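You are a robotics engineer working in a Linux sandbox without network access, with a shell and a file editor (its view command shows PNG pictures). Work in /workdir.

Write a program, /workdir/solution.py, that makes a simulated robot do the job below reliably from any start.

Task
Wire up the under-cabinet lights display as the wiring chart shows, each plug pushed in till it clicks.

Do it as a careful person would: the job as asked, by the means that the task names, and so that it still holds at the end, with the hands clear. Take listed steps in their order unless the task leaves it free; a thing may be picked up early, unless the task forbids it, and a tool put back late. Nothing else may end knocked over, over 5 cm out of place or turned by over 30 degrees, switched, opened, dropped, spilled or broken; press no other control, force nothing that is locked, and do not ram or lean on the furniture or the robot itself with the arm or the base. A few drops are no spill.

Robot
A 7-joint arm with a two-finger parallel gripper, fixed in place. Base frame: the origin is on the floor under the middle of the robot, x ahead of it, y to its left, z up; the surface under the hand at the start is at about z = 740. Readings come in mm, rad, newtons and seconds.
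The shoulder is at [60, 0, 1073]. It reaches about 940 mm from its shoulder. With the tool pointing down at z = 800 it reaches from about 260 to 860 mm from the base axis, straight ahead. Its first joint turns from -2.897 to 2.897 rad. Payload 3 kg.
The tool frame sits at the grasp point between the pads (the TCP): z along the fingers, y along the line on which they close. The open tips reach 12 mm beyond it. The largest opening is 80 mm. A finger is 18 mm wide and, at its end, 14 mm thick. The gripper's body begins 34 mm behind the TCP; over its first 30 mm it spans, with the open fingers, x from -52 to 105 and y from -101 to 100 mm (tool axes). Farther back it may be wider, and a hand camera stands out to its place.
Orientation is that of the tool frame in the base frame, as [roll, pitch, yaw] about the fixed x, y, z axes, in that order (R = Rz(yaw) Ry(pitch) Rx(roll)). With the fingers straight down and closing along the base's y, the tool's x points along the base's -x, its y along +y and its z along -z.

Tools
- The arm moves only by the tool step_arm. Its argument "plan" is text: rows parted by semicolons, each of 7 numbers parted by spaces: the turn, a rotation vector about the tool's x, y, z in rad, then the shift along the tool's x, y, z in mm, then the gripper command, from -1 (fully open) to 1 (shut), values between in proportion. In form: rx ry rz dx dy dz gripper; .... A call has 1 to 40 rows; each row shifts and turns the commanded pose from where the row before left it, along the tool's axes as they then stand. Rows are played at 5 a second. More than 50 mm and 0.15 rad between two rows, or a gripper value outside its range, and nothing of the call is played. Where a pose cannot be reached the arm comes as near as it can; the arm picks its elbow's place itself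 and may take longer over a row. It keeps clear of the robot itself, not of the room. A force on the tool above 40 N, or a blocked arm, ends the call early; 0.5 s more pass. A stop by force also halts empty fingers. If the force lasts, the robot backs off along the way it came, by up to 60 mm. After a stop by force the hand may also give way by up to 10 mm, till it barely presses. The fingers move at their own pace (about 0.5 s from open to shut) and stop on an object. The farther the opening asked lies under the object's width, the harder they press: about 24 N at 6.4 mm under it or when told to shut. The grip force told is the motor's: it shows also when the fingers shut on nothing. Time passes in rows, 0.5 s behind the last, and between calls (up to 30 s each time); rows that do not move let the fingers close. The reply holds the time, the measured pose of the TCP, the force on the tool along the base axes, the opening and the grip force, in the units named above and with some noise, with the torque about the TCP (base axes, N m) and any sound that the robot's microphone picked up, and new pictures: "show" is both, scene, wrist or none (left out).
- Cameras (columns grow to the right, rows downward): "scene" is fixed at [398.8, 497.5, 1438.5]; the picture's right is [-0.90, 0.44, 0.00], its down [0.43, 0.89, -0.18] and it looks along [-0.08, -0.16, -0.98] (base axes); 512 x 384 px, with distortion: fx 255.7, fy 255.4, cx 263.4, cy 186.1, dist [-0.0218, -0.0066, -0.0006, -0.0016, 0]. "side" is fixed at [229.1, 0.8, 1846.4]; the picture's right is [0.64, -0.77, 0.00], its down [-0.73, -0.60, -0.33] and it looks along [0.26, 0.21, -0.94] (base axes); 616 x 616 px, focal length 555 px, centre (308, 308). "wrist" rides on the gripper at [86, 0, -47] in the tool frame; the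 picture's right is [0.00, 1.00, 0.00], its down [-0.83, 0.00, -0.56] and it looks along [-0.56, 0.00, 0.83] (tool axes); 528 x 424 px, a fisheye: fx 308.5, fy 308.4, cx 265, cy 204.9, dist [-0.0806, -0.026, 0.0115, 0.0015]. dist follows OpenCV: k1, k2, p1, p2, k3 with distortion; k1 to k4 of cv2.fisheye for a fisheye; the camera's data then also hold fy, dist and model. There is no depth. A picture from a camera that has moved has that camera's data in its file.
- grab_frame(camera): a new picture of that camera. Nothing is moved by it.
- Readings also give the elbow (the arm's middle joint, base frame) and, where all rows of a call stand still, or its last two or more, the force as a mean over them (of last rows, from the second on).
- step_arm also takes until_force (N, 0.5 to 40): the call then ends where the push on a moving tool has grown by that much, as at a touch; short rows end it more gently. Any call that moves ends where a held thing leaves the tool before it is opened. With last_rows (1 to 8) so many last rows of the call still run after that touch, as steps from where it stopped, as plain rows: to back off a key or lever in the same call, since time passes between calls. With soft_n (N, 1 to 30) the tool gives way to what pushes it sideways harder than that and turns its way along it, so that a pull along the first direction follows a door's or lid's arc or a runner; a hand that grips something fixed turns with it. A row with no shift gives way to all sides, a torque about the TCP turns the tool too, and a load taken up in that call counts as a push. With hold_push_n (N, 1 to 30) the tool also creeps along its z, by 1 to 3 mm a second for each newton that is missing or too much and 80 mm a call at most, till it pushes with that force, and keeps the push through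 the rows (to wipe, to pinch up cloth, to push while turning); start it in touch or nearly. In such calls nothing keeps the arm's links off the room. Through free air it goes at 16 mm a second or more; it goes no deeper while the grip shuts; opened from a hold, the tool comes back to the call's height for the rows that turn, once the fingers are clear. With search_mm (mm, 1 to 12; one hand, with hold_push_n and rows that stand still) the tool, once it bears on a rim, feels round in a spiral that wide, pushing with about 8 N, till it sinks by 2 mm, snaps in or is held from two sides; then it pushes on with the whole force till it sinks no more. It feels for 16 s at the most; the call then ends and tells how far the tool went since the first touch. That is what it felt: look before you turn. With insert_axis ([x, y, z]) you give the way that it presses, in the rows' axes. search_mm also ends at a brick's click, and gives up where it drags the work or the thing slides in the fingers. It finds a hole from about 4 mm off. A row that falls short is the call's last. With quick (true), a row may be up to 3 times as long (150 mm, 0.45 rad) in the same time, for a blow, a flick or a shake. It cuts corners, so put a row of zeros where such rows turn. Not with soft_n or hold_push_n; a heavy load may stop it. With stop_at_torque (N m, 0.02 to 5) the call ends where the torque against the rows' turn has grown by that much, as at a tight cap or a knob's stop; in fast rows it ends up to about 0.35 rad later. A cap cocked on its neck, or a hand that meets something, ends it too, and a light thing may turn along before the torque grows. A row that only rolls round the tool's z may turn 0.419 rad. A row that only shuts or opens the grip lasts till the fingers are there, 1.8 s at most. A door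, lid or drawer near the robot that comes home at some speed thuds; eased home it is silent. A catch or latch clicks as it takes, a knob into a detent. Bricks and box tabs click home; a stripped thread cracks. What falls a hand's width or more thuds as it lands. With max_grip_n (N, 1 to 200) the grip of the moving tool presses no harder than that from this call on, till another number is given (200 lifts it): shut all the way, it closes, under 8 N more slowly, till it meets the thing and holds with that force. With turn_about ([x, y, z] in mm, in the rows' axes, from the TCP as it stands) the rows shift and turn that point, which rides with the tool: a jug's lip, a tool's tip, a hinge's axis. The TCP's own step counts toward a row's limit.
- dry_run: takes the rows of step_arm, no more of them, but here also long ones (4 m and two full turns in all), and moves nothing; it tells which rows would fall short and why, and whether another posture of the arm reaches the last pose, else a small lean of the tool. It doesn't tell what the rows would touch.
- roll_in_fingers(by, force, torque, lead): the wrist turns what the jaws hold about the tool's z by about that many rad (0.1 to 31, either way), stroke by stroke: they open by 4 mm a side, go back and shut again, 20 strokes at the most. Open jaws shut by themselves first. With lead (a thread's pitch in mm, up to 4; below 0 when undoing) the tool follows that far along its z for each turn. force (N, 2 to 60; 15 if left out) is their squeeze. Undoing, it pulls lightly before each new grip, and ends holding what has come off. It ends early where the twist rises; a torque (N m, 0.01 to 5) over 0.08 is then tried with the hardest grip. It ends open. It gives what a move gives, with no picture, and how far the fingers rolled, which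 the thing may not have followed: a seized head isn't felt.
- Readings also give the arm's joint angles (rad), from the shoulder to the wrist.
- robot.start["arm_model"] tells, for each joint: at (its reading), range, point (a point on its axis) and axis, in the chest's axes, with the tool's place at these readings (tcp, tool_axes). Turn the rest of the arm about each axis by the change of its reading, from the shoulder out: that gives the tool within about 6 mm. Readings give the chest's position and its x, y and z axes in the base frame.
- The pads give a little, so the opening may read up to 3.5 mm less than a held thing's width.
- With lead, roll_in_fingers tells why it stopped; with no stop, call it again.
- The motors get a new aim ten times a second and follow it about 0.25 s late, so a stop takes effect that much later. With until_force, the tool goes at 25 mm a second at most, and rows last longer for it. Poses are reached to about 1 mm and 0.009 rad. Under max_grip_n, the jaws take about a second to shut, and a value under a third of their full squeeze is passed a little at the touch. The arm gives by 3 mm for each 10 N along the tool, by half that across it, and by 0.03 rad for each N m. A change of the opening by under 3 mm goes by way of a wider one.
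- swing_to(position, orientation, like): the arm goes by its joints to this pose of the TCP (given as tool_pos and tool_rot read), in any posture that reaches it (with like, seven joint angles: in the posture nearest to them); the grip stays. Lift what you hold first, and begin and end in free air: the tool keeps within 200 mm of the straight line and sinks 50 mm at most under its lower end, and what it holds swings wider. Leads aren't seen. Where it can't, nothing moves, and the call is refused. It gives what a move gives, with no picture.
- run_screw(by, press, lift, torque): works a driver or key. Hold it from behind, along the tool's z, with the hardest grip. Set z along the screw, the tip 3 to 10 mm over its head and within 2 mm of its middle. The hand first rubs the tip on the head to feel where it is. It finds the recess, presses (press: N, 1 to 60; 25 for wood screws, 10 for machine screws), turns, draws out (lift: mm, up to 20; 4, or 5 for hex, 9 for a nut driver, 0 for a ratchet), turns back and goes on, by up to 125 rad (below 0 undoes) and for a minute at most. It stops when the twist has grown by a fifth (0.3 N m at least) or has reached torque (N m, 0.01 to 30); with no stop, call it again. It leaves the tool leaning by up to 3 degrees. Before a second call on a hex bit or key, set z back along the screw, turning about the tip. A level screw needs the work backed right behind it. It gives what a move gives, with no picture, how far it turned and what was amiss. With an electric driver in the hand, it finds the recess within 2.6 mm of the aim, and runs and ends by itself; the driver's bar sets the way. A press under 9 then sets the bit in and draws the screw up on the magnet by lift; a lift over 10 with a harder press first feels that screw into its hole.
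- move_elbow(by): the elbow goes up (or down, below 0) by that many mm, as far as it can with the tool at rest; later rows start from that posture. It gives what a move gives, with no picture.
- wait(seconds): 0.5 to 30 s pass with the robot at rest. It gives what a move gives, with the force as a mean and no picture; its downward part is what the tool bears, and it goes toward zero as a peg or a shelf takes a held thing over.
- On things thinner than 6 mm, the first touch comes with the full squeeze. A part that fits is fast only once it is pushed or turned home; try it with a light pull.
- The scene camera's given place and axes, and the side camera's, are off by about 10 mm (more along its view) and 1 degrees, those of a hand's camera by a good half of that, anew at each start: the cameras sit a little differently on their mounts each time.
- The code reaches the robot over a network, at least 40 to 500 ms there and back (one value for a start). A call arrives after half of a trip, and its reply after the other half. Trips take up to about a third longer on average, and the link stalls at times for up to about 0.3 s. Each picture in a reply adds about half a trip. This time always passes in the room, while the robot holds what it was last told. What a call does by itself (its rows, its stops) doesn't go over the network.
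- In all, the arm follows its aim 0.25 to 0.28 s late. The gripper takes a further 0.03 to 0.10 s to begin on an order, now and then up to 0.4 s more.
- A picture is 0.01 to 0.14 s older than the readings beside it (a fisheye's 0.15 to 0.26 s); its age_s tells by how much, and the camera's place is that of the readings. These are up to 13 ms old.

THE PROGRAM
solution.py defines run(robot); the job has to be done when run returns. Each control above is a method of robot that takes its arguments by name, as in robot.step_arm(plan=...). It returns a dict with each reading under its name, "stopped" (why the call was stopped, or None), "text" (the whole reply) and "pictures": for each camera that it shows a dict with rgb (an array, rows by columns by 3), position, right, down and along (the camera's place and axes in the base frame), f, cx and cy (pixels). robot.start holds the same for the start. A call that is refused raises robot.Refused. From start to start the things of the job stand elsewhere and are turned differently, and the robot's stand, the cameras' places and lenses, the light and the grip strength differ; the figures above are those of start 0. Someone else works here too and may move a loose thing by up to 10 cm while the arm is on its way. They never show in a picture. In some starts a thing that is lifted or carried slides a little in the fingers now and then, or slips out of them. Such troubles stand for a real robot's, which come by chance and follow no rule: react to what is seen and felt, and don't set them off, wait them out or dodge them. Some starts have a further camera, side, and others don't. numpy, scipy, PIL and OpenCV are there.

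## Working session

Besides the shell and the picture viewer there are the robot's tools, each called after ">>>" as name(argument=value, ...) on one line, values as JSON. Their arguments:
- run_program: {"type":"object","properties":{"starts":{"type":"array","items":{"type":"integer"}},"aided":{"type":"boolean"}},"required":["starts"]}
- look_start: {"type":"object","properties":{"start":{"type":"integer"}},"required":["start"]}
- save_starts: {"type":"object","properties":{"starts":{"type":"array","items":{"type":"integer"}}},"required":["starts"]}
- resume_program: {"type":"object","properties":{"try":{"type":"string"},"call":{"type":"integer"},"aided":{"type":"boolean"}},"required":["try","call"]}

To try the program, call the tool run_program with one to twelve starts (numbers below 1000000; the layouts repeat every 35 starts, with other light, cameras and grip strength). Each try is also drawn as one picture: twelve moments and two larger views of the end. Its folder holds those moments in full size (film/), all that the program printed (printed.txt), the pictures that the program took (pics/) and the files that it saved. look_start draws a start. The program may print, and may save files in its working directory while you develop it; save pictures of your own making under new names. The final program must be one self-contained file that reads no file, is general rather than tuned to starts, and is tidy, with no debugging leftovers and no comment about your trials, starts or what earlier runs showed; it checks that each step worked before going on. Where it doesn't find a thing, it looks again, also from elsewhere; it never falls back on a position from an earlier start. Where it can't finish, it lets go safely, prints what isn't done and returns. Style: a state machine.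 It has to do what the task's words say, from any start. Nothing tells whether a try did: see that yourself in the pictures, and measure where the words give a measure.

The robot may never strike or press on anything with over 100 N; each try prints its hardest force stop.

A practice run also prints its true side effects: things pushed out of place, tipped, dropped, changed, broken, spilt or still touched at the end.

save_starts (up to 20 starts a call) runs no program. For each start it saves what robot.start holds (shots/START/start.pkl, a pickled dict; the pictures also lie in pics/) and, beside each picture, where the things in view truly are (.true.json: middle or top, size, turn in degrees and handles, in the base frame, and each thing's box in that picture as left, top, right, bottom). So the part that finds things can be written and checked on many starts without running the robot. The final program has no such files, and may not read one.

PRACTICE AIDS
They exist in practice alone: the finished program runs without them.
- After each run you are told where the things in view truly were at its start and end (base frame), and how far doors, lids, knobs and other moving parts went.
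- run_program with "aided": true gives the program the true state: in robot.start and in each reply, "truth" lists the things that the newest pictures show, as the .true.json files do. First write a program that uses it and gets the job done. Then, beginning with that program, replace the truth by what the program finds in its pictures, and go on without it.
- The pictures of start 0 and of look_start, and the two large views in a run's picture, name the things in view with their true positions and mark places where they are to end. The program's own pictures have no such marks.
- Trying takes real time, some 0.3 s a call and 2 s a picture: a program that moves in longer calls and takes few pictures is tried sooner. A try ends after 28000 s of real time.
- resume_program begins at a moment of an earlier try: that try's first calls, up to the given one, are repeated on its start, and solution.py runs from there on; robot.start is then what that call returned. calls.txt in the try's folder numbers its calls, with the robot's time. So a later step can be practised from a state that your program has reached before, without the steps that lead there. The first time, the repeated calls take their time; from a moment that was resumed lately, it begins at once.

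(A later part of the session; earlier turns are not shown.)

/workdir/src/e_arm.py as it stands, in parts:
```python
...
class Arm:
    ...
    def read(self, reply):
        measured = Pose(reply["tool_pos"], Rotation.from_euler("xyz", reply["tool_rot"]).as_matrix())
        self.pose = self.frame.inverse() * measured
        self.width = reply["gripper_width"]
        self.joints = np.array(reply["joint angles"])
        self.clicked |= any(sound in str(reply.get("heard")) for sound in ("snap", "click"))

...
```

```bash
cd /workdir && cat src/f_plan.py
```

```text
# ---------------------------------------------------------------- planning ways and grips

PLUG_WIDTH = 2 * PLUG_HALF[1]
PLUG_HANDLE = Pose((-2.0, 0, 0))    # where the pads take a plug
GRIP_TILT = 0.12
PLUG_GAP, CABLE_GAP = 2.6, 0.9      # how far above the table the fingertips stop
HAND_CAMERA = np.array([86.0, 0, -47])
HOVER = 35.0
CARRY_Z = 82.0
HANG_Z, TOUCH_Z = 395.0, 348.0      # heights of the hand at which a lead hangs free, and just touches the table
HANG_BEHIND = 72.0                  # how far behind the held plug the other one hangs
LANDING_Y = -117.0                  # where before the display a free plug is set down
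BASE_RING = 280.0                   # nearer to the shoulder than this the upright hand hardly reaches
STAND_OFF = 19.0                    # a plug's distance from its seat when the push begins
SAG = 0.5                           # by how much the tip dips as the push begins
LEAD_REACH = 235.0                  # how far a lead's plugs may be from one another
NO_GRIP_COST = 9.0                  # beyond this it is better to move a plug before taking it


@dataclass
class Grip:
    """A way to take a lead, by its plug or by the cable behind it."""
    tool: Pose
    opening: float
    thickness: float
    plug: Pose          # where the plug is once the fingers have shut
    cost: float = 0.0

    def tool_for(self, plug):
        return plug * self.plug.inverse() * self.tool

    def tool_before(self, socket):
        return self.tool_for(seated_pose(socket, STAND_OFF)).shifted(SAG * UP)

    def plug_at(self, tool):
        return tool * self.tool.inverse() * self.plug


@dataclass
class Landing:
    """Where a lead's free plug is set down while the held one goes into its socket."""
    socket: int
    side: int           # 1 if the free plug belongs to the right of the held one, else -1
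    x: float
    y: float
    among: set          # the colours of the leads that lie there
    cost: float


@dataclass
class End:
    """A plug on the table, with its socket and, if its lead is still loose, the landing of the other plug."""
    plug: Pose
    socket: int
    landing: Landing = None


def make_grip(plug, handle=None, skew=0.0, tilt=GRIP_TILT, gap=PLUG_GAP, reverse=False):
    """A grip on the plug, or on a handle on its cable, with the fingertips a gap above the table.

    A skewed grip turns the lead into line with the pads as they shut.
    """
    thickness = 2 * CABLE_RADIUS if handle else PLUG_WIDTH
    place = handle or plug * PLUG_HANDLE
    heading = place.yaw + skew + np.pi * reverse
    z = 12 * np.cos(tilt) + 9 * abs(np.sin(tilt)) + gap
    tool = hand(place.p - level(heading) * (z - place.p[2]) * np.tan(tilt), heading, tilt).at_height(z)
    opening = max(thickness, 9.0) / np.cos(skew) + 18 * abs(np.tan(skew)) + 8
    return Grip(tool, opening, thickness, plug.turned(skew, place.p))


class Planner:
    """Finds ways and grips that are in the arm's reach and keep the hand off the room."""

    def __init__(self, arm, room):
        self.arm, self.room = arm, room
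        self.bumps = []     # where the hand has failed to take a lead

    def lofty(self, stops):
        """Stops along a way, kept away from the robot's base and the cameras, and leaning into easy reach."""
        arm, eased = self.arm, []
        for pose in [stops[0]] + arm.route(stops[1:], stops[0], step=70, swing=0.5):
            least = min(BASE_RING, *(apart(end.p, arm.shoulder) + apart(end.p, pose.p) for end in (stops[0], stops[-1])))
            outward = max(0.0, least - apart(pose.p, arm.shoulder))
            pose = pose.shifted(outward * level(arm.bearing(pose.p)))
            eased.append(arm.eased(pose.at_height(min(pose.p[2], self.room.ceiling(arm.eased(pose))))))
        return eased

    def is_clear(self, start, poses, opening, tight_end=True):
        """Whether a way keeps off the room; it may be as tight as its ends only near them."""
        ends = [(end, self.room.clearance(end, opening)) for end in [start] + poses[-1:] * tight_end]
        for pose in poses:
            need = min([8.0] + [min(room, 3.0) - 1.5 for end, room in ends if apart(end.p, pose.p) < 40])
            if self.room.clearance(pose, opening) < need:
                return False
        return True

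    def ways(self, start, goal, opening, via=(), height=TRAVEL_Z, **pace):
        """Clear ways up, across and down to a goal, the most direct first."""
        for front, rise, upright in itertools.product((None, -20.0, -90.0), (0.0, 30.0), (0.0, 50.0)):
            z = height + rise
            up, down = (pose.at_height(max(pose.p[2], z)) for pose in (start, goal))
            across = [pose.at_height(z) for pose in via]
            if front is not None:
                first, last = (Pose((pose.p[0], min(pose.p[1], front), min(pose.p[2], z + 50)), pose.R)
                               for pose in (up, down))
                across = [first, *across, last]
            ends = [[pose.at_height(min(pose.p[2] + upright, z))] if upright and pose.p[2] < z else []
                    for pose in (start, goal)]
            poses = self.arm.route(ends[0] + self.lofty([up, *across, down]) + ends[1] + [goal], start, **pace)
            if self.is_clear(start, poses, opening):
                yield poses

    def ways_out(self, start, opening):
        """Short, clear steps that take a cramped arm up or away from its base, the most helpful first."""
        bearing = self.arm.bearing(start.p)
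        shifts = [np.zeros(3)] + [30 * level(bearing + aside) for aside in (0.0, 0.8, -0.8, 1.4, -1.4)]
        leans = [np.zeros(3)] + [0.2 * level(bearing + axis) for axis in np.pi * np.array([-0.5, 0.5, 0, 1])]
        for rise, shift, lean in itertools.product((30.0, 0.0), shifts, leans):
            poses = self.arm.route([Pose(start.p + shift + rise * UP, turn(lean) @ start.R)], start, step=15)
            if (rise or shift.any()) and self.is_clear(start, poses, opening, tight_end=False):
                yield poses

    def viewpoints(self, point, height):
        """Poses of the hand whose camera looks down from a height on a point and its surroundings, the best first."""
        point, choices = np.array([point[0], point[1], 0.0]), []
        bearing = self.arm.bearing(point)
        around = point + np.vstack([level(np.arange(12) * np.pi / 6) * share * height for share in (0.15, 0.3, 0.5)])
        for heading, tilt, back in itertools.product([bearing, *(FACING + np.array([0, 0.6, -0.6, 1.2, -1.2]))],
                                                     (-0.5, -0.3, -0.1, 0.1), (0, 40, -40, 80, 140)):
            tool = hand((0, 0, 0), heading, tilt)
            tool = tool.shifted(point + height * UP - back * level(bearing) - tool.out(HAND_CAMERA))
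            x, y, z = unit(tool.into(around) - HAND_CAMERA).T
            missed = np.mean((x > 0.03) | (x < -0.82) | (abs(y) > 0.68))
            cost = abs(wrap(heading - FACING)) + 3 * tilt + abs(back) / 40 + 6 * self.arm.strain(tool) + 12 * missed
            choices.append((cost, tool))
        for _, tool in sorted(choices, key=lambda choice: choice[0]):
            if self.arm.strain(tool) < 0.5 and self.room.clearance(tool, OPEN) > 15:
                yield tool

    def hanging_ways(self, grip, landing, start):
        """Ways that lift a lead clear of the others, take it round the display's end and set its free plug down.

        The hand moves away from the free plug as it sinks, so that the lead opens into its loop.
        """
        hanging = grip.plug.out((-HANG_BEHIND, 0, 0))
        x, y = hanging[:2]
        if y > -20:
            x = DISPLAY_MID + np.sign(x - DISPLAY_MID) * max(abs(x - DISPLAY_MID), 370)
        twist = self.arm.twist(start)
        turned = start.turned(np.clip(twist, *TWIST_ALOFT) - twist, hanging)
        across = [turned.shifted((x, at, hanging[2]) - hanging) for at in (y, min(y, LANDING_Y))]
        touch = grip.tool_for(plug_pose(landing.x - 20 * landing.side, landing.y + 64, 0, FACING))
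        end = touch.shifted((-75 * landing.side, -60, 0)).at_height(60)
        down = self.lofty([touch.at_height(HANG_Z), touch.at_height(TOUCH_Z), end])
        for height, upright in itertools.product((HANG_Z, 280.0, 180.0), (0.0, 70.0)):
            up = start.shifted(upright * UP)
            stops = [up, turned.at_height(min(height, up.p[2] + 130))]
            stops += [pose.at_height(height) for pose in [turned] + across] + [touch.at_height(HANG_Z)]
            poses = self.arm.route([up] + self.lofty(stops) + down[:1] * 6 + down, start, step=20, swing=0.1)
            if self.is_clear(start, poses, grip.thickness):
                yield poses

    def carry_ways(self, grip, socket, start):
        """Low ways that bring a held plug before its socket."""
        goal = grip.tool_before(socket)
        via = [start.shifted((0, min(0.0, -62 - start.p[1]), 0)), grip.tool_for(seated_pose(socket, 46))]
        return self.ways(start, goal, grip.thickness, via, CARRY_Z, step=18, swing=0.1)

    def grips(self, top, colour, plug, options):
        """Those of the grips with the given (handle, skew, tilt, reverse) that can be made, each with its cost."""
        others, from_plugs = top.others(colour), top.from_plugs(plug)
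        for handle, skew, tilt, reverse in options:
            grip = make_grip(plug, handle, skew, tilt, CABLE_GAP if handle else PLUG_GAP, reverse)
            place, heading, half = handle or plug * PLUG_HANDLE, heading_of(grip.tool), grip.opening / 2
            across = np.arange(-half - 15.5, half + 15.6)
            under = grid(place.p, level(heading), level(heading + np.pi / 2), np.arange(-11, 11.1), across)
            aside = abs(place.into(under)[..., 1]) > grip.thickness / 2 + 4
            foreign = top.lookup(others, under) > 0.55
            cables = foreign | (top.lookup(top.lines[colour], under) * aside > 0.55)
            next_plug = top.lookup(from_plugs, under).min()
            strain = max(self.arm.strain(grip.tool), self.arm.strain(grip.tool.shifted(HOVER * UP)))
            if strain > 1 or next_plug < 1 or (handle and foreign.sum() > 12):
                continue
            if cables.sum() > 12 and handle:
                grip.cost = 10.0 + cables[abs(across) > half].sum() / 8
            elif cables.sum() > 12:
                grip = make_grip(plug, handle, skew, tilt, 2 * CABLE_RADIUS + 1, reverse)
                grip.cost = 2.0 + cables[abs(across) < half].sum() / 8
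            for bump in self.bumps:
                if apart(bump.p, grip.tool.p) < 10:
                    grip.cost += 4 + 8 * (abs(np.sin(heading_of(bump) - heading)) < 0.3)
            clearance = min(self.room.clearance(grip.tool.shifted(z * UP), grip.opening) for z in (0, HOVER))
            grip.cost += (7 * skew ** 2 + 4 * abs(tilt - GRIP_TILT) + 5 * strain ** 2 + reverse
                          + max(0.0, 9 - clearance) / 3 + max(0.0, 10 - next_plug) / 2.5)
            if clearance > 2.5:
                yield grip

    def socket_grips(self, top, colour, plug, socket):
        """Grips with which the plug can go into its socket, the best first."""
        skews, tilts = (0, 0.2, -0.2, 0.37, -0.37, 0.55, -0.55), (-0.1, 0.04, GRIP_TILT, 0.22, 0.33)
        grips = []
        for grip in self.grips(top, colour, plug, itertools.product([None], skews, tilts, [False])):
            strain = self.arm.strain(grip.tool_before(socket))
            grip.cost += 5 * strain ** 2
            fits = self.room.clearance(grip.tool_for(seated_pose(socket)), PLUG_WIDTH) > -1
            if fits and strain < 1 and grip.cost < NO_GRIP_COST:
                grips.append(grip)
        return sorted(grips, key=lambda grip: grip.cost)

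    def landing(self, top, colour, sockets, side):
        """The best place, on one side of a socket, where the free plug will lie in the open and be easy to take."""
        landings = []
        for (socket, other), reach in itertools.product((sockets, sockets[::-1]), np.arange(95, 236, 20.0)):
            x = SOCKET_X[socket] + side * reach
            shoulder = self.arm.shoulder
            y = np.clip(shoulder[1] + np.sqrt(max(0.0, BASE_RING ** 2 - (x - shoulder[0]) ** 2)), LANDING_Y, -85.0)
            swept = grid((x, y, 0), (side, 0, 0), (0, 1, 0), np.arange(-50, 46, 1.5), np.arange(-45, 41, 1.5))
            litter = {c: np.mean(top.lookup(top.lines[c], swept) > 0.5) for c in COLOURS}
            crossed = max(0.0, side * (SOCKET_X[socket] - SOCKET_X[other]))
            passed = sum(0 < side * (SOCKET_X[s] - SOCKET_X[socket]) < reach for s in self.room.filled)
            cost = 250 * sum(litter.values()) + (reach / 140) ** 2 + crossed / 25 + passed
            landings.append(Landing(socket, side, x, y, {c for c in COLOURS if litter[c] > 0.005}, cost))
        landings = sorted(landings, key=lambda landing: landing.cost)[:8]
        for landing in landings:
            yaw = FACING - 0.22 * side - (landing.x - SOCKET_X[landing.socket]) / 235
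            for y in (landing.y - 14, landing.y + 10):
                plug = plug_pose(landing.x, y, PLUG_HALF[2], yaw)
                grips = self.socket_grips(top, colour, plug, sum(sockets) - landing.socket)
                landing.cost += (grips[0].cost if grips else NO_GRIP_COST) / 2
        return min(landings, key=lambda landing: landing.cost)

    def shifting_grips(self, top, colour, plug, by_cable_only):
        """Grips with which the plug can at least be moved to a better place, the best first."""
        handles = [None] * (not by_cable_only) + top.cable(colour, plug)[3:40:3]
        options = itertools.product(handles, (0, 0.3, -0.3, 0.55, -0.55), (-0.55, -0.3, 0.0, 0.3), (False, True))
        grips = list(self.grips(top, colour, plug, options))
        for grip in grips:
            grip.cost += apart(grip.tool.p, plug.p) / 25
        return sorted(grips, key=lambda grip: grip.cost)

    def resting_places(self, top, colour, grip, anchor, least_shift):
        """Bare places near the gripped plug where it is easy to take, the best first."""
        bare = top.table * (top.others(colour) < 0.5) * (top.from_plugs(grip.plug) > 6) + 0.85 * top.hidden
        around = grid((0, 0, 0), (1, 0, 0), (0, 1, 0), np.arange(-36, 31, 2.0), np.arange(-32, 33, 2.0))
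        shifts = [reach * level(a) for reach in (26, 42, 60, 82, 110, 145, 185) for a in np.arange(16) * np.pi / 8]
        places = []
        for shift, spin in itertools.product([np.zeros(3)] + shifts, (0, 0.35, -0.35, 0.7, -0.7, 1.2, -1.2)):
            plug = grip.plug.turned(spin, grip.tool.p).shifted(shift)
            tool = make_grip(plug.at_height(PLUG_HALF[2]), tilt=0.04).tool
            taut = anchor is not None and apart(grip.tool.p + shift, anchor) > max(
                LEAD_REACH - apart(grip.tool.p, grip.plug.p), apart(grip.tool.p, anchor) - 10)
            litter = 1 - top.lookup(bare, plug.out(around)).mean()
            if np.linalg.norm(shift) >= least_shift and not taut and litter < 0.4:
                strain = self.arm.strain(tool.shifted(HOVER * UP))
                tight = max(0.0, 25 - self.room.distance(plug.out([(PLUG_TIP + 20, 0, 0), (0, 30, 0), (0, -30, 0)])).min())
                cost = np.linalg.norm(shift) / 40 + 1.5 * abs(spin) + 8 * strain + 60 * litter + tight / 3
                places.append((cost, plug, tool))
        for _, plug, tool in sorted(places, key=lambda place: place[0]):
            holding = grip.tool_for(plug)
            if (self.arm.strain(holding) < 1 and self.room.clearance(holding, grip.opening) > 4
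                    and self.room.clearance(tool, 24) > 10):
                yield plug

    def shifting_way(self, grip, plug, start):
        """A low, straight way on which a gripped plug comes just above a new place, or None."""
        low = 12 * UP
        stops = [start.at_height(max(start.p[2], (grip.tool.p + low)[2])), grip.tool_for(plug).shifted(low)]
        poses = self.arm.route(stops, start, step=12, swing=0.08)
        ends = np.array([grip.plug_at(pose).out([(PLUG_TIP, 0, 0), (0, 0, 0)]) for pose in [start] + poses])
        room = self.room.distance(ends).min(1)
        clear = room.min() > min(room[0], 8.0) - 2 and self.is_clear(start, poses, grip.thickness)
        return poses if clear else None
```

```bash
cd /workdir && sed -n 1,300p src/g_job.py
```

```text
# ---------------------------------------------------------------- the state machine

class State(Enum):
    FIND_DISPLAY = auto()
    MEASURE_DISPLAY = auto()
    READ_CHART = auto()
    NEXT_LEAD = auto()
    LOOK_AT_SOCKETS = auto()
    FIND_PLUG = auto()
    FIND_CABLE = auto()
    CHOOSE_GRIP = auto()
    CHOOSE_SHIFT = auto()
    TAKE = auto()
    SHIFT = auto()
    BRING_LEAD = auto()
    CARRY = auto()
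    PUSH_IN = auto()
    LEAVE_PLUG = auto()
    BACK_OUT = auto()
    SQUARE_UP = auto()
    LAY_DOWN = auto()
    CHECK_SOCKETS = auto()
    PRESS_HOME = auto()
    UNPLUG = auto()
    RECOVER = auto()
    FINISH = auto()
    DONE = auto()


FRONT_VIEWS = [     # place, turn, tilt and roll of the hand for measuring the display's face
    ((250, -70, 125), 0.0, 0.0, 0.0), ((250, -60, 130), 0.0, 0.0, 0.4), ((150, -70, 120), -0.6, 0.0, 0.0),
    ((150, -70, 120), 0.6, 0.0, 0.0), ((250, -60, 130), 0.0, 0.0, -0.4), ((370, -70, 120), 0.6, 0.0, 0.0),
    ((370, -70, 120), -0.6, 0.0, 0.0), ((496, -45, 90), 0.0, 0.15, 0.0), ((430, -45, 90), 0.0, 0.15, 0.0),
    ((364, -45, 90), 0.0, 0.1, 0.0), ((250, -70, 70), 0.0, -0.25, 0.0)]
SURVEY_SPOTS = [(600, -90), (630, 80), (-110, -90), (-140, 80), (110, -100), (370, -100),
                (-150, 230), (640, 230), (-260, -60), (750, -60)]
SURVEY_HEIGHT, CLOSE_HEIGHT = 270.0, 215.0
HOME = hand((DISPLAY_MID, -30, 250), FACING)
SWING_Z = 190.0     # from this height on the arm has room to change its posture
SETBACKS_PER_TURN, MOST_SETBACKS, MOST_SHIFTS = 5, 20, 3


class Job:
    """Each state is a method that returns the next state, or raises Trouble, which leads to RECOVER."""

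    def __init__(self, robot):
        self.robot = robot
        self.arm = Arm(robot)
        self.room = Room([])
        self.planner = Planner(self.arm, self.room)
        self.front_views = []
        self.wiring = {}            # colour -> its left and right socket
        self.surveys = {}           # spot -> the latest view of it
        self.setbacks = Counter()   # per colour
        self.held_up_by = {}        # colour -> the leads that lay on it or on its landing
        self.sides = {}             # socket -> the side of its plug on which the lead's loop lies
        self.shifts = 0             # how often a plug has been moved since one last went in
        self.unchecked = []         # sockets that are to be looked at
        self.to_press = {}          # socket -> how far its plug stands out
        self.last_round = False     # whether all plugs are in and are being gone over once more
        self.colour = self.socket = self.plug = self.top = self.grip = None
        self.landings = {}          # side -> the best landing for the present lead
        self.ends = []              # the plugs that could be taken next, the best first
        self.landing = self.resting_place = None
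        self.holding = self.plug_unseen = self.squared = False

    def run(self):
        state = State.FIND_DISPLAY
        while state is not State.DONE:
            try:
                state = getattr(self, state.name.lower())()
            except (Trouble, self.robot.Refused) as trouble:
                print(f"{state.name}: {trouble}")
                self.setbacks[self.colour] += 1
                stuck = self.setbacks[self.colour] > MOST_SETBACKS + 3
                state = State.DONE if state is State.FINISH else State.FINISH if stuck else State.RECOVER
        self.report()

    def report(self):
        missing = [f"{len(self.open_sockets(colour))} of the {colour} lead's plugs"
                   for colour in self.wiring if self.open_sockets(colour)]
        if not self.wiring:
            print("Not done: the display or its chart could not be made out, so nothing is plugged in.")
        elif missing:
            print("Not done: still to be plugged in are " + ", ".join(missing) + ".")
        else:
            print("Done: all leads are plugged in as the chart shows.")

    # Helpers of the states.

    def open_sockets(self, colour):
        return [socket for socket in self.wiring[colour] if socket not in self.room.filled]

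    def colour_at(self, socket):
        return next(colour for colour, sockets in self.wiring.items() if socket in sockets)

    def turn_to(self, colour):
        if colour != self.colour:
            self.colour, self.plug, self.landings = colour, None, {}

    def hold_up(self, colour):
        """2 while a loose lead lies on this one, 1 while one lies on its landing, else 0."""
        return max((weight for other, weight in self.held_up_by.get(colour, {}).items()
                    if len(self.open_sockets(other)) == 2), default=0)

    def anchor(self):
        """Where the present lead is already plugged in, or None."""
        return next((socket_point(s) for s in self.wiring[self.colour] if s in self.room.filled), None)

    def use_display(self, display):
        self.arm.use_frame(display)
        self.room.cameras = [display.into(picture["position"])
                             for name, picture in self.robot.start["pictures"].items() if name != "wrist"]

    def follow(self, ways, then=(), rest=1, tries=3):
        """Goes the first of some ways that is in reach, together with what is then to come."""
        for poses in itertools.islice(ways, tries):
            if self.arm.reaches(poses + list(then)):
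                self.arm.play(poses + poses[-1:] * rest)
                return True
        return False

    def travel(self, goal, rest=1):
        return self.follow(self.planner.ways(self.arm.aim, goal, self.arm.spread), rest=rest)

    def go_home(self):
        """Brings the hand high over the display and the arm into its plain posture."""
        arm, home = self.arm, self.arm.eased(HOME)
        for _ in range(10):
            if self.travel(home) or arm.pose.p[2] > SWING_Z:
                return arm.straighten(home)
            if not self.follow(self.planner.ways_out(arm.aim, arm.spread), rest=0, tries=None):
                arm.feel(30 * UP, 15.0)
        raise Trouble("the hand could not rise")

    def look_down(self, point, height):
        """A map of the table around a point."""
        if self.arm.is_contorted():
            self.go_home()
        for _ in range(2):
            for tool in itertools.islice(self.planner.viewpoints(point, height), 3):
                if self.travel(tool, rest=0):
                    self.arm.open_to(OPEN)
                    return TopView(self.arm.look(), self.room)
            self.go_home()
            height = CLOSE_HEIGHT
        raise Trouble("found no way to a viewpoint")

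    def let_go(self, opening, back=0.0):
        self.arm.open_to(opening)
        self.holding = False
        self.arm.move(self.arm.aim.shifted((0, -back, HOVER)), step=12)

    def put_down(self):
        if self.arm.sink_to(self.grip.tool.p[2] + 2):
            self.arm.move(self.arm.aim.shifted(2 * UP))
        self.plug = self.grip.plug_at(self.arm.pose)
        self.let_go(self.grip.thickness + 9)

    def has_hold(self):
        return self.grip.thickness - 3.2 < self.arm.width < max(self.grip.thickness, 4 * CABLE_RADIUS) + 1.0

    def check_hold(self):
        if not self.has_hold():
            self.holding = False
            raise Trouble("the fingers do not hold the lead as they should")

    def sightings(self):
        """Places where a loose plug of the present colour may lie, looking further afield as they are used up."""
        anchor = self.anchor()
        if self.plug is not None:
            yield self.plug.p

        def promise(spot):
            if anchor is not None:
                return -apart(spot, anchor)
            seen = [(top.lines[self.colour] * (apart(top.points, spot) < 130)).sum() for top in self.surveys.values()]
            return max(seen, default=0) + 100 * (spot not in self.surveys)

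        spots = [spot for spot in SURVEY_SPOTS if anchor is None or apart(spot, anchor) < 400]
        while spots:
            spot = max(spots, key=promise)
            spots.remove(spot)
            self.surveys[spot] = self.look_down(spot, SURVEY_HEIGHT)
            for plug in self.surveys[spot].plugs(self.colour, 0.6):
                yield plug.p

    def rank_ends(self, plugs):
        sockets = self.open_sockets(self.colour)
        if len(sockets) == 1:
            return [End(plugs[0], sockets[0])]
        partners = plugs[::-1] if len(plugs) == 2 else self.top.cable(self.colour, plugs[0])[-1:]
        landings = [self.landings[1 if plug.into(partner.p)[1] < 0 else -1] for plug, partner in zip(plugs, partners)]

        def cost(end):
            grips = self.planner.socket_grips(self.top, self.colour, end.plug, end.socket)
            return end.landing.cost + (0.6 * grips[0].cost if grips else 0.8 * NO_GRIP_COST)

        return sorted((End(plug, landing.socket, landing) for plug, landing in zip(plugs, landings)), key=cost)

    def approach(self, grip, onward):
        """Brings the hand over a grip, if the grip and the way on from it are in reach."""
        self.grip, self.arm.opening = grip, grip.opening
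        ways = self.planner.ways(self.arm.aim, grip.tool.shifted(HOVER * UP), grip.opening)
        return self.follow(ways, [grip.tool] + onward, tries=2)

    def grasp_in_socket(self, socket, out):
        """Shuts the fingers on the plug in a socket, which then counts as open till the plug is known to be home."""
        arm, plug = self.arm, seated_pose(socket, out)
        self.grip = make_grip(plug.at_height(PLUG_HALF[2]))
        arm.opening = self.grip.opening
        hover = self.grip.tool_for(plug).shifted(HOVER * UP)
        if not self.follow(self.planner.ways(arm.aim, hover, arm.opening, height=hover.p[2])):
            raise Trouble("found no way to the socket")
        arm.settle(hover, 0.7)
        if arm.feel(-HOVER * UP, 3.0) and arm.pose.p[2] > hover.p[2] - HOVER + 3:
            arm.move(hover)
            raise Trouble("the hand met something on its way down")
        arm.open_to(0)
        self.room.filled.discard(socket)
        self.check_hold()

    def plan_landings(self):
        sockets = self.wiring[self.colour]
        top = self.look_down((SOCKET_X[list(sockets)].mean(), LANDING_Y), SURVEY_HEIGHT)
        top.lines[self.colour] = np.zeros_like(top.table)
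        self.landings = {side: self.planner.landing(top, self.colour, sockets, side) for side in (1, -1)}

    # The states.

    def find_display(self):
        """Finds the display roughly with the fixed cameras, then with the hand's camera from above."""
        arm = self.arm
        arm.use_frame(Pose())
        match, display = max((display_from_above(arm.look(camera)) for camera in self.robot.start["pictures"]
                              if camera == "scene" or self.setbacks[None]), key=lambda found: found[0])
        if match < 0.7:
            self.setbacks[None] += 1
            bearing = 0.7 * (self.setbacks[None] % 3 - 1)
            arm.move(hand(SHOULDER + 430 * level(bearing), bearing, -0.1).at_height(arm.aim.p[2]), rest=1, step=15)
            return State.FIND_DISPLAY if self.setbacks[None] < MOST_SETBACKS else State.DONE
        self.use_display(display)
        if not self.travel(arm.eased(hand((DISPLAY_MID, -40, 235), FACING, -0.15))):
            raise Trouble("found no way to the display")
        arm.use_frame(Pose())
        closer_match, closer = display_from_above(arm.look())
        self.use_display(closer if closer_match > 0.7 else display)
        return State.MEASURE_DISPLAY

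    def measure_display(self):
        """Sights the sockets from many sides; that fixes the display and the seat of the hand's camera."""
        arm, display = self.arm, self.arm.frame
        views, sightings, error = [], [], np.inf
        for place, spin, tilt, roll in FRONT_VIEWS:
            arm.move(arm.eased(hand(place, FACING + spin, tilt, roll)), rest=2)
            views.append(arm.look())
            view, tool = views[-1], arm.frame * arm.pose
            view.place(Pose(), arm.mount)
            view.tool = tool
            if len(sightings) < 4:
                match, display = display_from_front(view, display)
                if match < 1.5:
                    raise Trouble("the display's sockets are not where they were expected")
            for socket in range(len(SOCKET_X)):
                point = spot_socket(view, display, socket, 10)
                if point is not None:
                    sightings.append((view, socket, view.project(point)))
            if sightings:
                display, arm.mount, error = fit_display_and_mount(sightings, display)
            self.use_display(display)
        if len(sightings) < 20 or error > 0.6:
            arm.mount = Pose()
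            raise Trouble("the display could not be measured")
        for view in views:
            view.place(display, arm.mount)
            view.tool = display.inverse() * view.tool
        self.front_views = views
        return State.READ_CHART

    def read_chart(self):
        places = [(DISPLAY_MID, 30, 235), (DISPLAY_MID + 70, 10, 210), (DISPLAY_MID - 70, 10, 210)]
        for place in places:
            if not self.travel(hand(place, FACING, 0.35), rest=2):
                continue
            view = self.arm.look()
            match, chart = find_chart(view)
            if match > 0.5:
                self.room.chart = chart
                self.wiring = wiring_on_chart(view, chart, self.front_views)
                if self.wiring:
                    return State.NEXT_LEAD
                if len(places) < 5:
                    places.append(chart.out((40, -100, 235)))
        raise Trouble("the chart could not be read")

    def next_lead(self):
        """Long spans go first, then from the middle outward; a lead waits while it is covered or gives trouble."""
        def rank(colour):
```

```bash
cd /workdir && sed -n 301,600p src/g_job.py; cat runs/028_start2980/out.txt | tr -s ' ' | cut -c1-170 | sed -n '/green/,$p' | head -90
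```

```text
            left, right = SOCKET_X[list(self.wiring[colour])]
            return (len(self.open_sockets(colour)), self.setbacks[colour] // SETBACKS_PER_TURN, self.hold_up(colour),
                    -round((right - left) / 50), abs((left + right) / 2 - DISPLAY_MID))

        if self.to_press:
            return State.PRESS_HOME
        to_do = [c for c in self.wiring if self.open_sockets(c) and self.setbacks[c] < MOST_SETBACKS]
        if not to_do:
            if self.last_round:
                return State.FINISH
            self.unchecked, self.last_round = sorted(self.room.filled), True
            self.to_press = dict.fromkeys(self.unchecked, 0.0)
            return State.CHECK_SOCKETS
        self.turn_to(min(to_do, key=rank))
        self.last_round = False
        return State.FIND_PLUG if self.landings or self.anchor() is not None else State.LOOK_AT_SOCKETS

    def look_at_sockets(self):
        """Finds room before the lead's sockets where its free plug can be set down."""
        self.plan_landings()
        return State.FIND_PLUG

    def find_plug(self):
        self.plug_unseen = False
        for place in self.sightings():
            for looks_left in (2, 1, 0):
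                self.top = self.look_down(place, CLOSE_HEIGHT)
                plugs = self.top.plugs(self.colour, 0.68)[:2]
                if not plugs:
                    break
                self.ends = self.rank_ends(plugs)
                self.plug, landing = self.ends[0].plug, self.ends[0].landing
                if looks_left and apart(self.plug.p, place) > 45:
                    place = self.plug.p
                    continue
                if landing and self.colour not in self.held_up_by:
                    above = self.top.lying_on(self.colour, plugs)
                    self.held_up_by[self.colour] = {other: 1 + (other in above) for other in above | landing.among}
                    if self.hold_up(self.colour):
                        return State.NEXT_LEAD
                return State.CHOOSE_GRIP
        return State.FIND_CABLE

    def find_cable(self):
        """Looks for the cable of a plug that cannot be made out, to draw the plug into the open by it."""
        if self.anchor() is not None:
            return State.UNPLUG
        widest = max(self.surveys.values(), key=lambda top: top.lines[self.colour].sum())
        self.plug = widest.loose_end(self.colour)
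        if self.plug is not None:
            self.top = self.look_down(self.plug.out((-60, 0, 0)), CLOSE_HEIGHT)
            self.plug = self.top.loose_end(self.colour)
        if self.plug is None:
            self.setbacks[self.colour] += SETBACKS_PER_TURN - 1
            raise Trouble(f"found no loose {self.colour} plug")
        self.ends, self.plug_unseen = [End(self.plug, self.open_sockets(self.colour)[0])], True
        return State.CHOOSE_SHIFT

    def choose_grip(self):
        """Brings the hand over a plug, in a grip that suits its socket."""
        planner, self.resting_place = self.planner, None
        for end in self.ends:
            if end.landing and end.landing.cost > self.ends[0].landing.cost + 5:
                break
            self.plug, self.socket, self.landing = end.plug, end.socket, end.landing
            for grip in planner.socket_grips(self.top, self.colour, end.plug, end.socket)[:5]:
                hover = grip.tool.shifted(HOVER * UP)
                ways = (planner.hanging_ways(grip, end.landing, hover) if end.landing
                        else planner.carry_ways(grip, end.socket, hover))
                if any(self.approach(grip, way) for way in itertools.islice(ways, 0, 5, 2)):
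                    return State.TAKE
        return State.CHOOSE_SHIFT

    def choose_shift(self):
        """Brings the hand over a grip with which a plug can be moved to where it is easier to take."""
        planner, plugged = self.planner, self.anchor() is not None
        if plugged and self.shifts >= MOST_SHIFTS:
            return State.UNPLUG
        self.shifts += 1
        for end in self.ends:
            self.plug = end.plug
            top = self.look_down(end.plug.out((-70, 0, 0)), SURVEY_HEIGHT - 25)
            for grip in planner.shifting_grips(top, self.colour, end.plug, self.plug_unseen)[:12]:
                places = planner.resting_places(top, self.colour, grip, self.anchor(), 75 if self.plug_unseen else 25)
                for self.resting_place in itertools.islice(places, 25):
                    way = planner.shifting_way(grip, self.resting_place, grip.tool)
                    if way:
                        if self.approach(grip, way):
                            return State.TAKE
                        break
        if plugged:
            return State.UNPLUG
        raise Trouble(f"found no grip on the {self.colour} lead")

    def take(self):
        arm, grip = self.arm, self.grip
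        by_plug = grip.thickness == PLUG_WIDTH
        arm.settle(grip.tool.shifted(HOVER * UP), 0.9)
        if by_plug and Outline(arm.look(), self.colour, self.plug).overlap(self.plug) < 0.4:
            raise Trouble("the plug is no longer where it was seen")
        if arm.sink_to(grip.tool.p[2]):
            if arm.pose.p[2] > grip.tool.p[2] + 6:
                self.planner.bumps.append(grip.tool)
                raise Trouble("the hand met something on its way down")
            arm.move(arm.aim.shifted((2.0 if by_plug else 1.2) * UP))
        arm.open_to(0)
        self.holding, self.squared = True, False
        grip.tool = arm.pose
        if by_plug:
            grip.plug = grip.plug.shifted(-arm.pose.R[:, 1] * arm.pose.into(grip.plug.p)[1])
        self.planner.bumps.append(grip.tool)
        self.check_hold()
        self.planner.bumps.clear()
        if self.resting_place:
            return State.SHIFT
        arm.move(arm.aim.shifted(HOVER * UP), step=12)
        return State.BRING_LEAD if self.landing else State.CARRY

    def shift(self):
        """Puts the held lead down with its plug at the resting place."""
        self.setbacks[self.colour] += 1
        way = self.planner.shifting_way(self.grip, self.resting_place, self.arm.aim)
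        if not way:
            raise Trouble("found no way to the resting place")
        self.arm.play(way, until_force=5.0)
        self.put_down()
        return State.NEXT_LEAD

    def bring_lead(self):
        if not self.follow(self.planner.hanging_ways(self.grip, self.landing, self.arm.aim), rest=0, tries=6):
            raise Trouble("found no way to bring the lead over")
        self.check_hold()
        for socket in self.wiring[self.colour]:
            self.sides[socket] = self.landing.side * (1 if socket == self.socket else -1)
        return State.CARRY

    def carry(self):
        arm = self.arm
        if not self.follow(self.planner.carry_ways(self.grip, self.socket, arm.aim), rest=0):
            raise Trouble("found no way to the socket")
        self.check_hold()
        arm.settle(self.grip.tool_before(self.socket), 0.5)
        return State.PUSH_IN

    def push_in(self):
        """Pushes the plug in till it clicks; if it bears on the rim, feels round for the hole."""
        arm = self.arm
        seat = self.grip.tool_for(seated_pose(self.socket))
        arm.clicked = False
        arm.feel((0, seat.p[1] + 7 - arm.pose.p[1], 0), 14.0, step=1.4)
        for width in (5, 10):
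            if self.has_hold() and not arm.clicked:
                arm.search((0, 1, 0), 18.0, width)
        if not arm.clicked:
            return State.BACK_OUT
        self.room.filled.add(self.socket)
        return State.LEAVE_PLUG

    def leave_plug(self):
        self.plug = self.landing and Pose((self.landing.x, self.landing.y, 0))
        self.unchecked, self.shifts = [self.socket], 0
        self.let_go(PLUG_WIDTH + 8, back=8)
        return State.CHECK_SOCKETS

    def back_out(self):
        """Draws back a plug that did not click; one that may be part of the way in is left to be pressed home."""
        arm = self.arm
        self.setbacks[self.colour] += 1
        arm.move(arm.aim.shifted((0, -2.5, 0)))
        if arm.feel((0, -20, 0), 6.0, step=2.0) or not self.has_hold():
            self.to_press[self.socket] = 0.0
            return State.LEAVE_PLUG
        return State.LAY_DOWN if self.squared else State.SQUARE_UP

    def square_up(self):
        """Presses the loosely held plug on the table, which sets it level if it has turned in the fingers."""
        arm, grip = self.arm, self.grip
        self.squared = True
        spots = (grip.tool_for(seated_pose(self.socket, out).at_height(PLUG_HALF[2])) for out in itertools.count(30, 3))
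        spot = next(spot for spot in spots if self.room.clearance(spot, PLUG_WIDTH) > 6)
        arm.settle(spot.at_height(arm.pose.p[2]), 1.5)
        arm.feel((spot.p[2] - 6 - arm.pose.p[2]) * UP, 3.0)
        arm.squeeze(LOOSE_GRIP)
        arm.feel((0, -15, -25), 11.0, step=1.0)
        arm.squeeze(FULL_GRIP)
        self.check_hold()
        if arm.pose.p[2] > spot.p[2] + 6:
            raise Trouble("the plug does not lie flat")
        grip.tool = grip.tool.at_height(arm.pose.p[2])
        arm.move(arm.aim.shifted(HOVER * UP), step=12)
        return State.CARRY

    def lay_down(self):
        """Finds a bare place for the plug in the hand, so that it can be taken afresh."""
        arm, grip = self.arm, self.grip
        if self.room.distance(grip.plug_at(arm.pose).out((PLUG_TIP, 0, 0))) < 25:
            arm.feel(-20 * level(heading_of(arm.aim)), 20.0)
        arm.move(arm.aim, rest=1)
        top = TopView(arm.look(), self.room)
        above = grip.plug_at(arm.pose)
        here = grip.plug.turned(above.yaw - grip.plug.yaw, grip.plug.p).shifted((*(above.p - grip.plug.p)[:2], 0))
        grip.tool, grip.plug = grip.tool_for(here), here
        for place in itertools.islice(self.planner.resting_places(top, self.colour, grip, self.anchor(), 0), 25):
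            way = self.planner.shifting_way(grip, place, arm.aim)
            if way and arm.reaches(way):
                self.resting_place = place
                return State.SHIFT
        self.put_down()
        return State.NEXT_LEAD

    def check_sockets(self):
        """Looks from above whether the plugs sit home in their sockets."""
        top = None
        while self.unchecked:
            socket = self.unchecked[0]
            if top is None or abs(top.view.pose.p[0] - SOCKET_X[socket]) > 70:
                near = [SOCKET_X[s] for s in self.unchecked if abs(SOCKET_X[s] - SOCKET_X[socket]) < 110]
                top = self.look_down((np.mean(near), -10), CLOSE_HEIGHT)
            self.unchecked.pop(0)
            out = standing_out(top.view, self.colour_at(socket), socket)
            if out is None or out > 2.5:
                self.to_press[socket] = out or 0.0
        return State.NEXT_LEAD

    def press_home(self):
        """Feels whether a plug is in its socket, and presses it against its seat; a tug may have drawn it back."""
        arm, socket = self.arm, min(self.to_press)
        self.turn_to(self.colour_at(socket))
        arm.clicked = socket in self.room.filled
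        self.grasp_in_socket(socket, self.to_press.pop(socket))
        seated = arm.feel((0, 16, 0), 18.0, step=1.2)
        if seated and not arm.clicked:
            arm.search((0, 1, 0), 18.0, 3)
        self.let_go(PLUG_WIDTH + 8, back=8)
        if not seated:
            raise Trouble("the plug found no seat")
        self.room.filled.add(socket)
        return State.NEXT_LEAD

    def unplug(self):
        """Draws a lead's one seated plug again, to set down afresh a free plug that cannot be taken."""
        arm = self.arm
        socket = next(s for s in self.wiring[self.colour] if s in self.room.filled)
        self.setbacks[self.colour] += 1
        self.plan_landings()
        self.landing = self.landings[self.sides[socket]]
        self.socket = self.landing.socket
        self.grasp_in_socket(socket, 0.0)
        if arm.feel((0, -STAND_OFF, 0), 25.0, step=1.5):
            self.to_press[socket] = 0.0
            raise Trouble("the plug does not come out")
        self.holding, self.squared = True, False
        arm.move(arm.aim.shifted((0, -25, 0)), step=8)
        self.check_hold()
        return State.BRING_LEAD

    def recover(self):
        """Puts down what the hand holds, brings the hand clear and starts the step afresh."""
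        arm = self.arm
        if self.holding and arm.width > self.grip.thickness - 3.2:
            self.holding = False
            return State.LAY_DOWN
        self.holding = False
        if arm.opening == 0:
            self.plug = Pose(arm.pose.p)
            arm.open_to(max(arm.width + 6, 20))
        if arm.pose.p[2] < CARRY_Z - HOVER:
            arm.feel(HOVER * UP, 15.0)
        self.go_home()
        if self.wiring:
            return State.NEXT_LEAD
        if self.setbacks[None] >= SETBACKS_PER_TURN:
            return State.FINISH
        return State.READ_CHART if self.front_views and self.setbacks[None] % 2 else State.FIND_DISPLAY

    def finish(self):
        if self.arm.opening == 0:
            self.arm.feel((15 - self.arm.pose.p[2]) * UP, 2.5)
            self.let_go(PLUG_WIDTH + 8)
        self.go_home()
        return State.DONE


def run(robot):
    Job(robot).run()
398 v42 find_plug [3s] green (-32.1 162.1 6.4|0 0) {'red': 1} CHOOSE_GRIP
405 v42 choose_grip [0s] green->2 (1, 209, -92) skew 0.00 tilt 0.12 z 15.6 cost 1.3
414 v43 take [0s] w 12.3 q [ 0.8 0.6 -0.4 2.1 0.2 0.6 1.9]
433 v43 bring_lead [0s] 
439 v43 carry [0s] w 12.3 q [ 0.8 0.2 -0.3 2.8 1.3 0. -0.8]
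 ~~ stopped in row 3: it sank and bears again, or is held from two sides; the commanded pose i
 ~~ search 5 [1.3, 0.0, 0.5] snap
446 v43 push_in [0s] []
448 v43 leave_plug [0s] 
460 v46 find_plug [1s] green (260.4 -76.7 6.4|65 0) {'red': 1} CHOOSE_GRIP
460 v46 choose_grip [0s] 
469 v47 choose_shift [1s] green->3 None skew 0.00 tilt -0.30 z 15.0 cost 4.2 SHIFT th 4.0 at [ 234.5 -125.1 15. ] to (97.3 -70.8 6.4|85 0)
476 v47 take [0s] w 2.9 q [ 0.7 0.3 -0.7 2.9 1. 0.5 -0.4]
489 v47 shift [0s] 
493 v48 find_plug [0s] green (138.2 -56.4 6.3|77 0) {'red': 1} CHOOSE_GRIP
499 v48 choose_grip [0s] green->3 None skew 0.20 tilt 0.12 z 18.0 cost 6.9
503 v49 take FAILED green at (137.5 -60.7 43.7|-91 -7) 24.8 [] [ 1.6 0.5 -1.1 2.8 1.7 0.4 -1. ]
!! TAKE: the hand met something on its way down
 swing [-0.2 -0.5 -0. 2.8 -0. 0.9 -0.2]
513 v49 recover [0s] 
517 v50 find_plug [0s] green (138.1 -56.0 6.4|78 0) {'red': 1} CHOOSE_GRIP
517 v50 choose_grip [0s] 
527 v51 choose_shift [1s] green->3 None skew -0.30 tilt -0.30 z 15.0 cost 4.6 SHIFT th 4.0 at [ 129.3 -110.3 15. ] to (81.1 -78.8 6.4|81 0)
533 v51 take [0s] w 2.6 q [-0. 0.2 0.2 2.9 0.4 0.3 0.2]
542 v51 shift [0s] 
550 v53 find_plug [1s] green (132.9 -47.5 6.4|90 0) {'red': 1} CHOOSE_GRIP
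550 v53 choose_grip [0s] 
558 v54 choose_shift [1s] green->3 None skew 0.00 tilt -0.30 z 15.0 cost 4.5 SHIFT th 4.0 at [ 134.2 -117.4 15. ] to (77.4 -70.5 6.4|90 0)
565 v54 take [0s] w 2.5 q [ 0. 0.2 0.1 2.9 -0. 0.3 0.1]
574 v54 shift [0s] 
578 v55 find_plug [0s] green (115.4 -47.9 6.4|97 0) {'red': 1} CHOOSE_GRIP
578 v55 choose_grip [0s] 
578 v55 choose_shift [0s] 
 ~~ heard pop
600 v56 unplug [6s] 
614 v56 bring_lead [0s] 
620 v56 carry [0s] w 12.3 q [ 0.2 0.2 -0.2 2.9 -0.9 -0.1 0.9]
625 v56 push_in [0s] []
628 v56 leave_plug [0s] 
636 v58 find_plug [0s] green (217.4 -125.8 6.3|42 -0) {'red': 1} CHOOSE_GRIP
636 v58 choose_grip [0s] 
645 v59 choose_shift [1s] green->3 None skew 0.30 tilt -0.30 z 16.7 cost 2.9 SHIFT th 13.0 at [ 217.5 -124.3 16.7] to (141.5 -94.2 6.3|79 -0)
651 v60 take [0s] w 12.2 q [-0.4 0.2 0.2 2.9 0.2 0.3 0.1]
661 v60 shift [0s] 
666 v61 find_plug [0s] green (160.4 -81.7 6.3|66 0) {'red': 1} CHOOSE_GRIP
670 v61 choose_grip [0s] green->3 None skew 0.20 tilt -0.10 z 15.4 cost 2.3
677 v62 take [0s] w 12.0 q [-0.2 0.1 0.3 3. 0. 0.2 0.2]
684 v62 carry [0s] w 12.3 q [-0.2 0.1 0.2 2.8 -0.1 0.2 0.1]
688 v62 push_in [0s] []
690 v62 leave_plug [0s] 
698 v64 look_at_sockets [5s] [(0, 1, 95, 13.6), (1, -1, -51, 0.9)]
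711 v66 find_plug [2s] black (24.1 -128.0 6.5|49 0) CHOOSE_GRIP
716 v66 choose_grip [0s] black->1 (-1, -51, -117) skew 0.55 tilt -0.10 z 15.4 cost 4.3
723 v67 take [0s] w 12.4 q [-0.1 0.1 0.6 3. 0.1 0.1 0.6]
737 v67 bring_lead [0s] 
740 v67 carry [0s] w 11.8 q [-0.1 0.2 0.4 2.8 -0.2 0.3 0.4]
 ~~ stopped in row 3: it sank and bears again, or is held from two sides; the commanded pose i
 ~~ search 5 [3.2, 0.4, -0.4] None
 ~~ search 10 [0.8, -0.2, 0.4] None
768 v67 push_in [0s] []
770 v67 back_out [0s] w 11.8 q [ 0. 0.2 0.2 2.7 -0.4 0.2 0.6]
773 v67 leave_plug [0s] 
792 v68 press_home [0s] 
796 v69 find_plug [1s] black (-61.6 -128.8 6.5|139 0) CHOOSE_GRIP
802 v69 choose_grip [0s] black->0 None skew 0.00 tilt 0.04 z 15.0 cost 0.3
812 v70 take [0s] w 12.2 q [ 0.5 0.2 0.2 2.9 -0.6 0. 0.4]
818 v70 carry [0s] w 12.2 q [ 0.2 0.2 0.2 2.8 -0.5 0.1 0.9]
822 v70 push_in [0s] []
825 v70 leave_plug [0s] 
862 v75 press_home [0s] 
874 v75 press_home [0s] 
887 v75 press_home [0s] 
899 v75 press_home [0s] 
911 v75 press_home [0s] 
924 v75 press_home [0s] 
937 v75 press_home [0s] 
949 v75 press_home [0s] 
960 v75 press_home [0s] 
973 v75 press_home [0s] 
 swing [-0.2 -0.5 -0. 2.8 -0. 0.8 -0.2]
979 v75 finish [0s] 
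!! Done: all leads are plugged in as the chart shows.
```

View /workdir/runs/028_start2980/film.png

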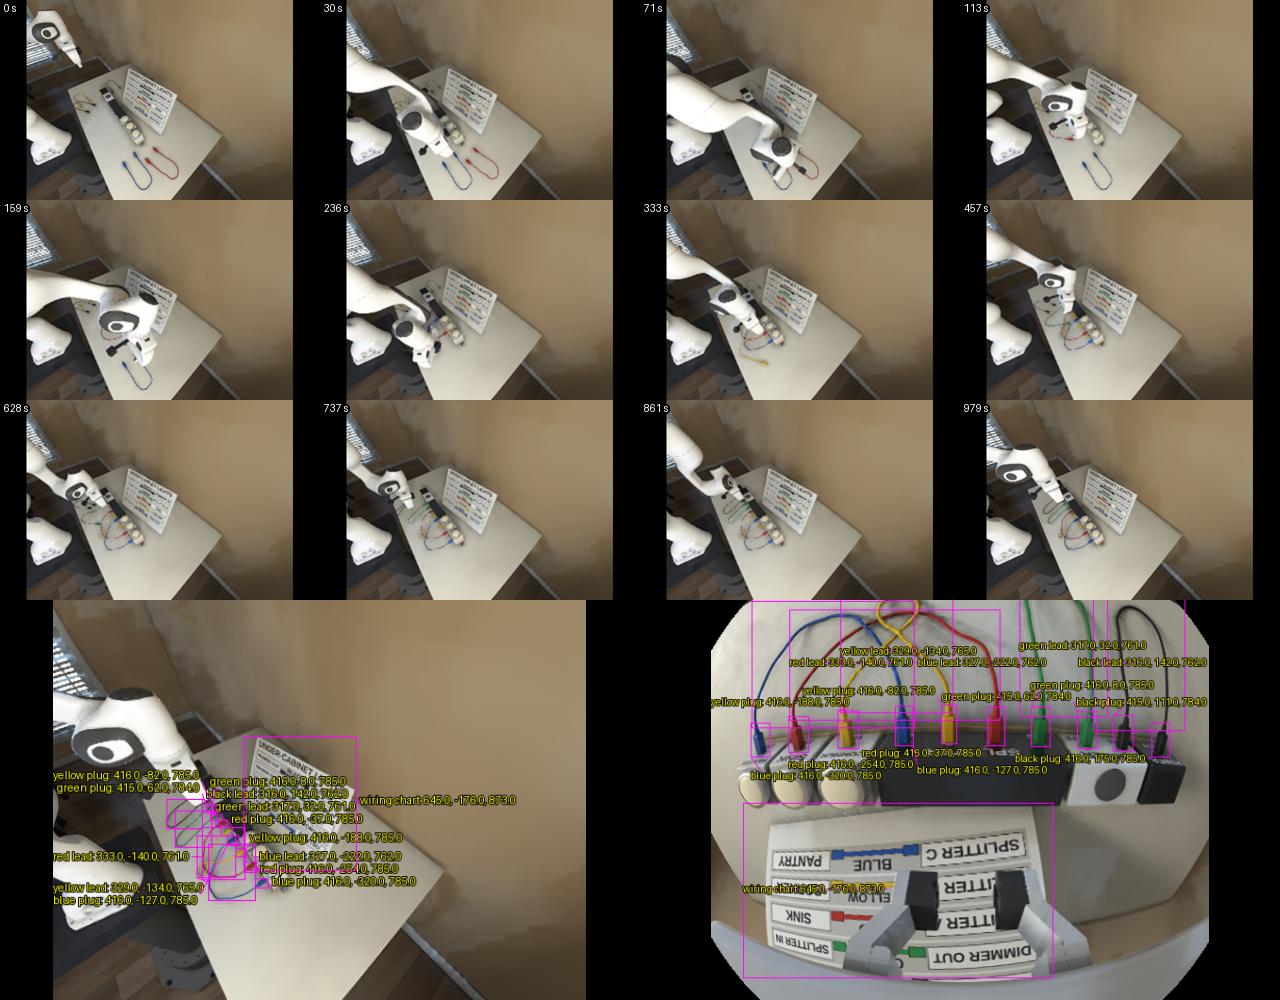

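```bash
cd /workdir && cp -r src src_028 && cat src/*.py > /tmp/final.py && awk 'length>120{print FILENAME": "FNR": "length}' src/*.py; python3 - <<'E'
import ast,re
s=open('/tmp/final.py').read()
t=ast.parse(s)
names=set()
for n in ast.walk(t):
    if isinstance(n,(ast.FunctionDef,ast.ClassDef)): names.add(n.name)
    if isinstance(n,ast.Name) and isinstance(n.ctx,ast.Store): names.add(n.id)
    if isinstance(n,ast.Attribute) and isinstance(n.ctx,ast.Store): names.add(n.attr)
    if isinstance(n,ast.arg): names.add(n.arg)
    if isinstance(n,ast.alias): names.add((n.asname or n.name))
for n in sorted(names):
    if len(re.findall(r'\b'+re.escape(n)+r'\b',s))<2 and n.upper() not in s: print('unused',n)
# locals unused
for f in ast.walk(t):
    if isinstance(f,ast.FunctionDef):
        st={n.id for n in ast.walk(f) if isinstance(n,ast.Name) and isinstance(n.ctx,ast.Store)}|{a.arg for a in f.args.args}
        ld={n.id for n in ast.walk(f) if isinstance(n,ast.Name) and isinstance(n.ctx,ast.Load)}
        u=st-ld-{'_','self'}
        if u: print(f.name,u)
# attrs stored never loaded
st={n.attr for n in ast.walk(t) if isinstance(n,ast.Attribute) and isinstance(n.ctx,ast.Store)}
ld={n.attr for n in ast.walk(t) if isinstance(n,ast.Attribute) and isinstance(n.ctx,ast.Load)}
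print(st-ld)
E
grep -n -B1 -A1 -P '^$' /tmp/final.py | head -0; python3 - <<'E'
import re
s=open('/tmp/final.py').read()
for m in re.finditer(r'\n\n\n\n',s): print('triple blank at',s[:m.start()].count('\n'))
E
```

```text
src/f_plan.py: 85: 121
src/f_plan.py: 258: 123
unused __mul__
viewpoints {'z'}
{'picture'}
triple blank at 496
```

```bash
cd /workdir && cat dev/v.py; grep -n read_chart runs/028_start2980/out.txt; ls runs/028_start2980 runs/028_start2980/pics | head -40
```

```text
import sys; sys.path.insert(0,'/workdir/dev')
from data import *
# v.py cols run:i,j,tk ...   (t = top view)
ims=[];lab=[]
for a in sys.argv[2:]:
    run,idx=a.split(':'); L=next(logs(run)); room=Room([]); room.chart=Pose(*L['chart'])
    for i in idx.split(','):
        k=int(i.lstrip('t')); v=L['V'][k][2]
        if i[0]=='t':
            room.filled=L['filled'][k]; top=TopView(v,room); rgb,_=v.sample(top.points); im=cv2.resize(bgr(rgb*(0.55+0.45*top.table[...,None]))[::-1],(424,424))
        else: im=bgr(v.rgb)[::-1,::-1]
        im=np.ascontiguousarray(im); ims.append(cv2.copyMakeBorder(im,0,max(0,424-im.shape[0]),0,max(0,528-im.shape[1]),0)[:424,:528]); lab.append(run[9:]+':'+i)
cv2.imwrite('/workdir/v/a.png',mont(ims,int(sys.argv[1]),lab))
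2:40 v13 read_chart [1s] (367.0 117.0 0.0|9 0) True
runs/028_start2980:
calls.txt
film
film.png
log.pkl
out.txt
pics
printed.txt
solution.py

runs/028_start2980/pics:
000_scene.json
000_scene.png
000_side.json
000_side.png
000_wrist.json
000_wrist.png
001_scene.json
001_scene.png
004_wrist.json
004_wrist.png
007_wrist.json
007_wrist.png
010_wrist.json
010_wrist.png
012_wrist.json
012_wrist.png
015_wrist.json
015_wrist.png
017_wrist.json
017_wrist.png
020_wrist.json
020_wrist.png
022_wrist.json
022_wrist.png
025_wrist.json
025_wrist.png
027_wrist.json
027_wrist.png
029_wrist.json
```

```bash
cd /workdir && python3 dev/v.py 2 028_start2980:13,10 028_start319:13,12
```

```text
(no output)
```

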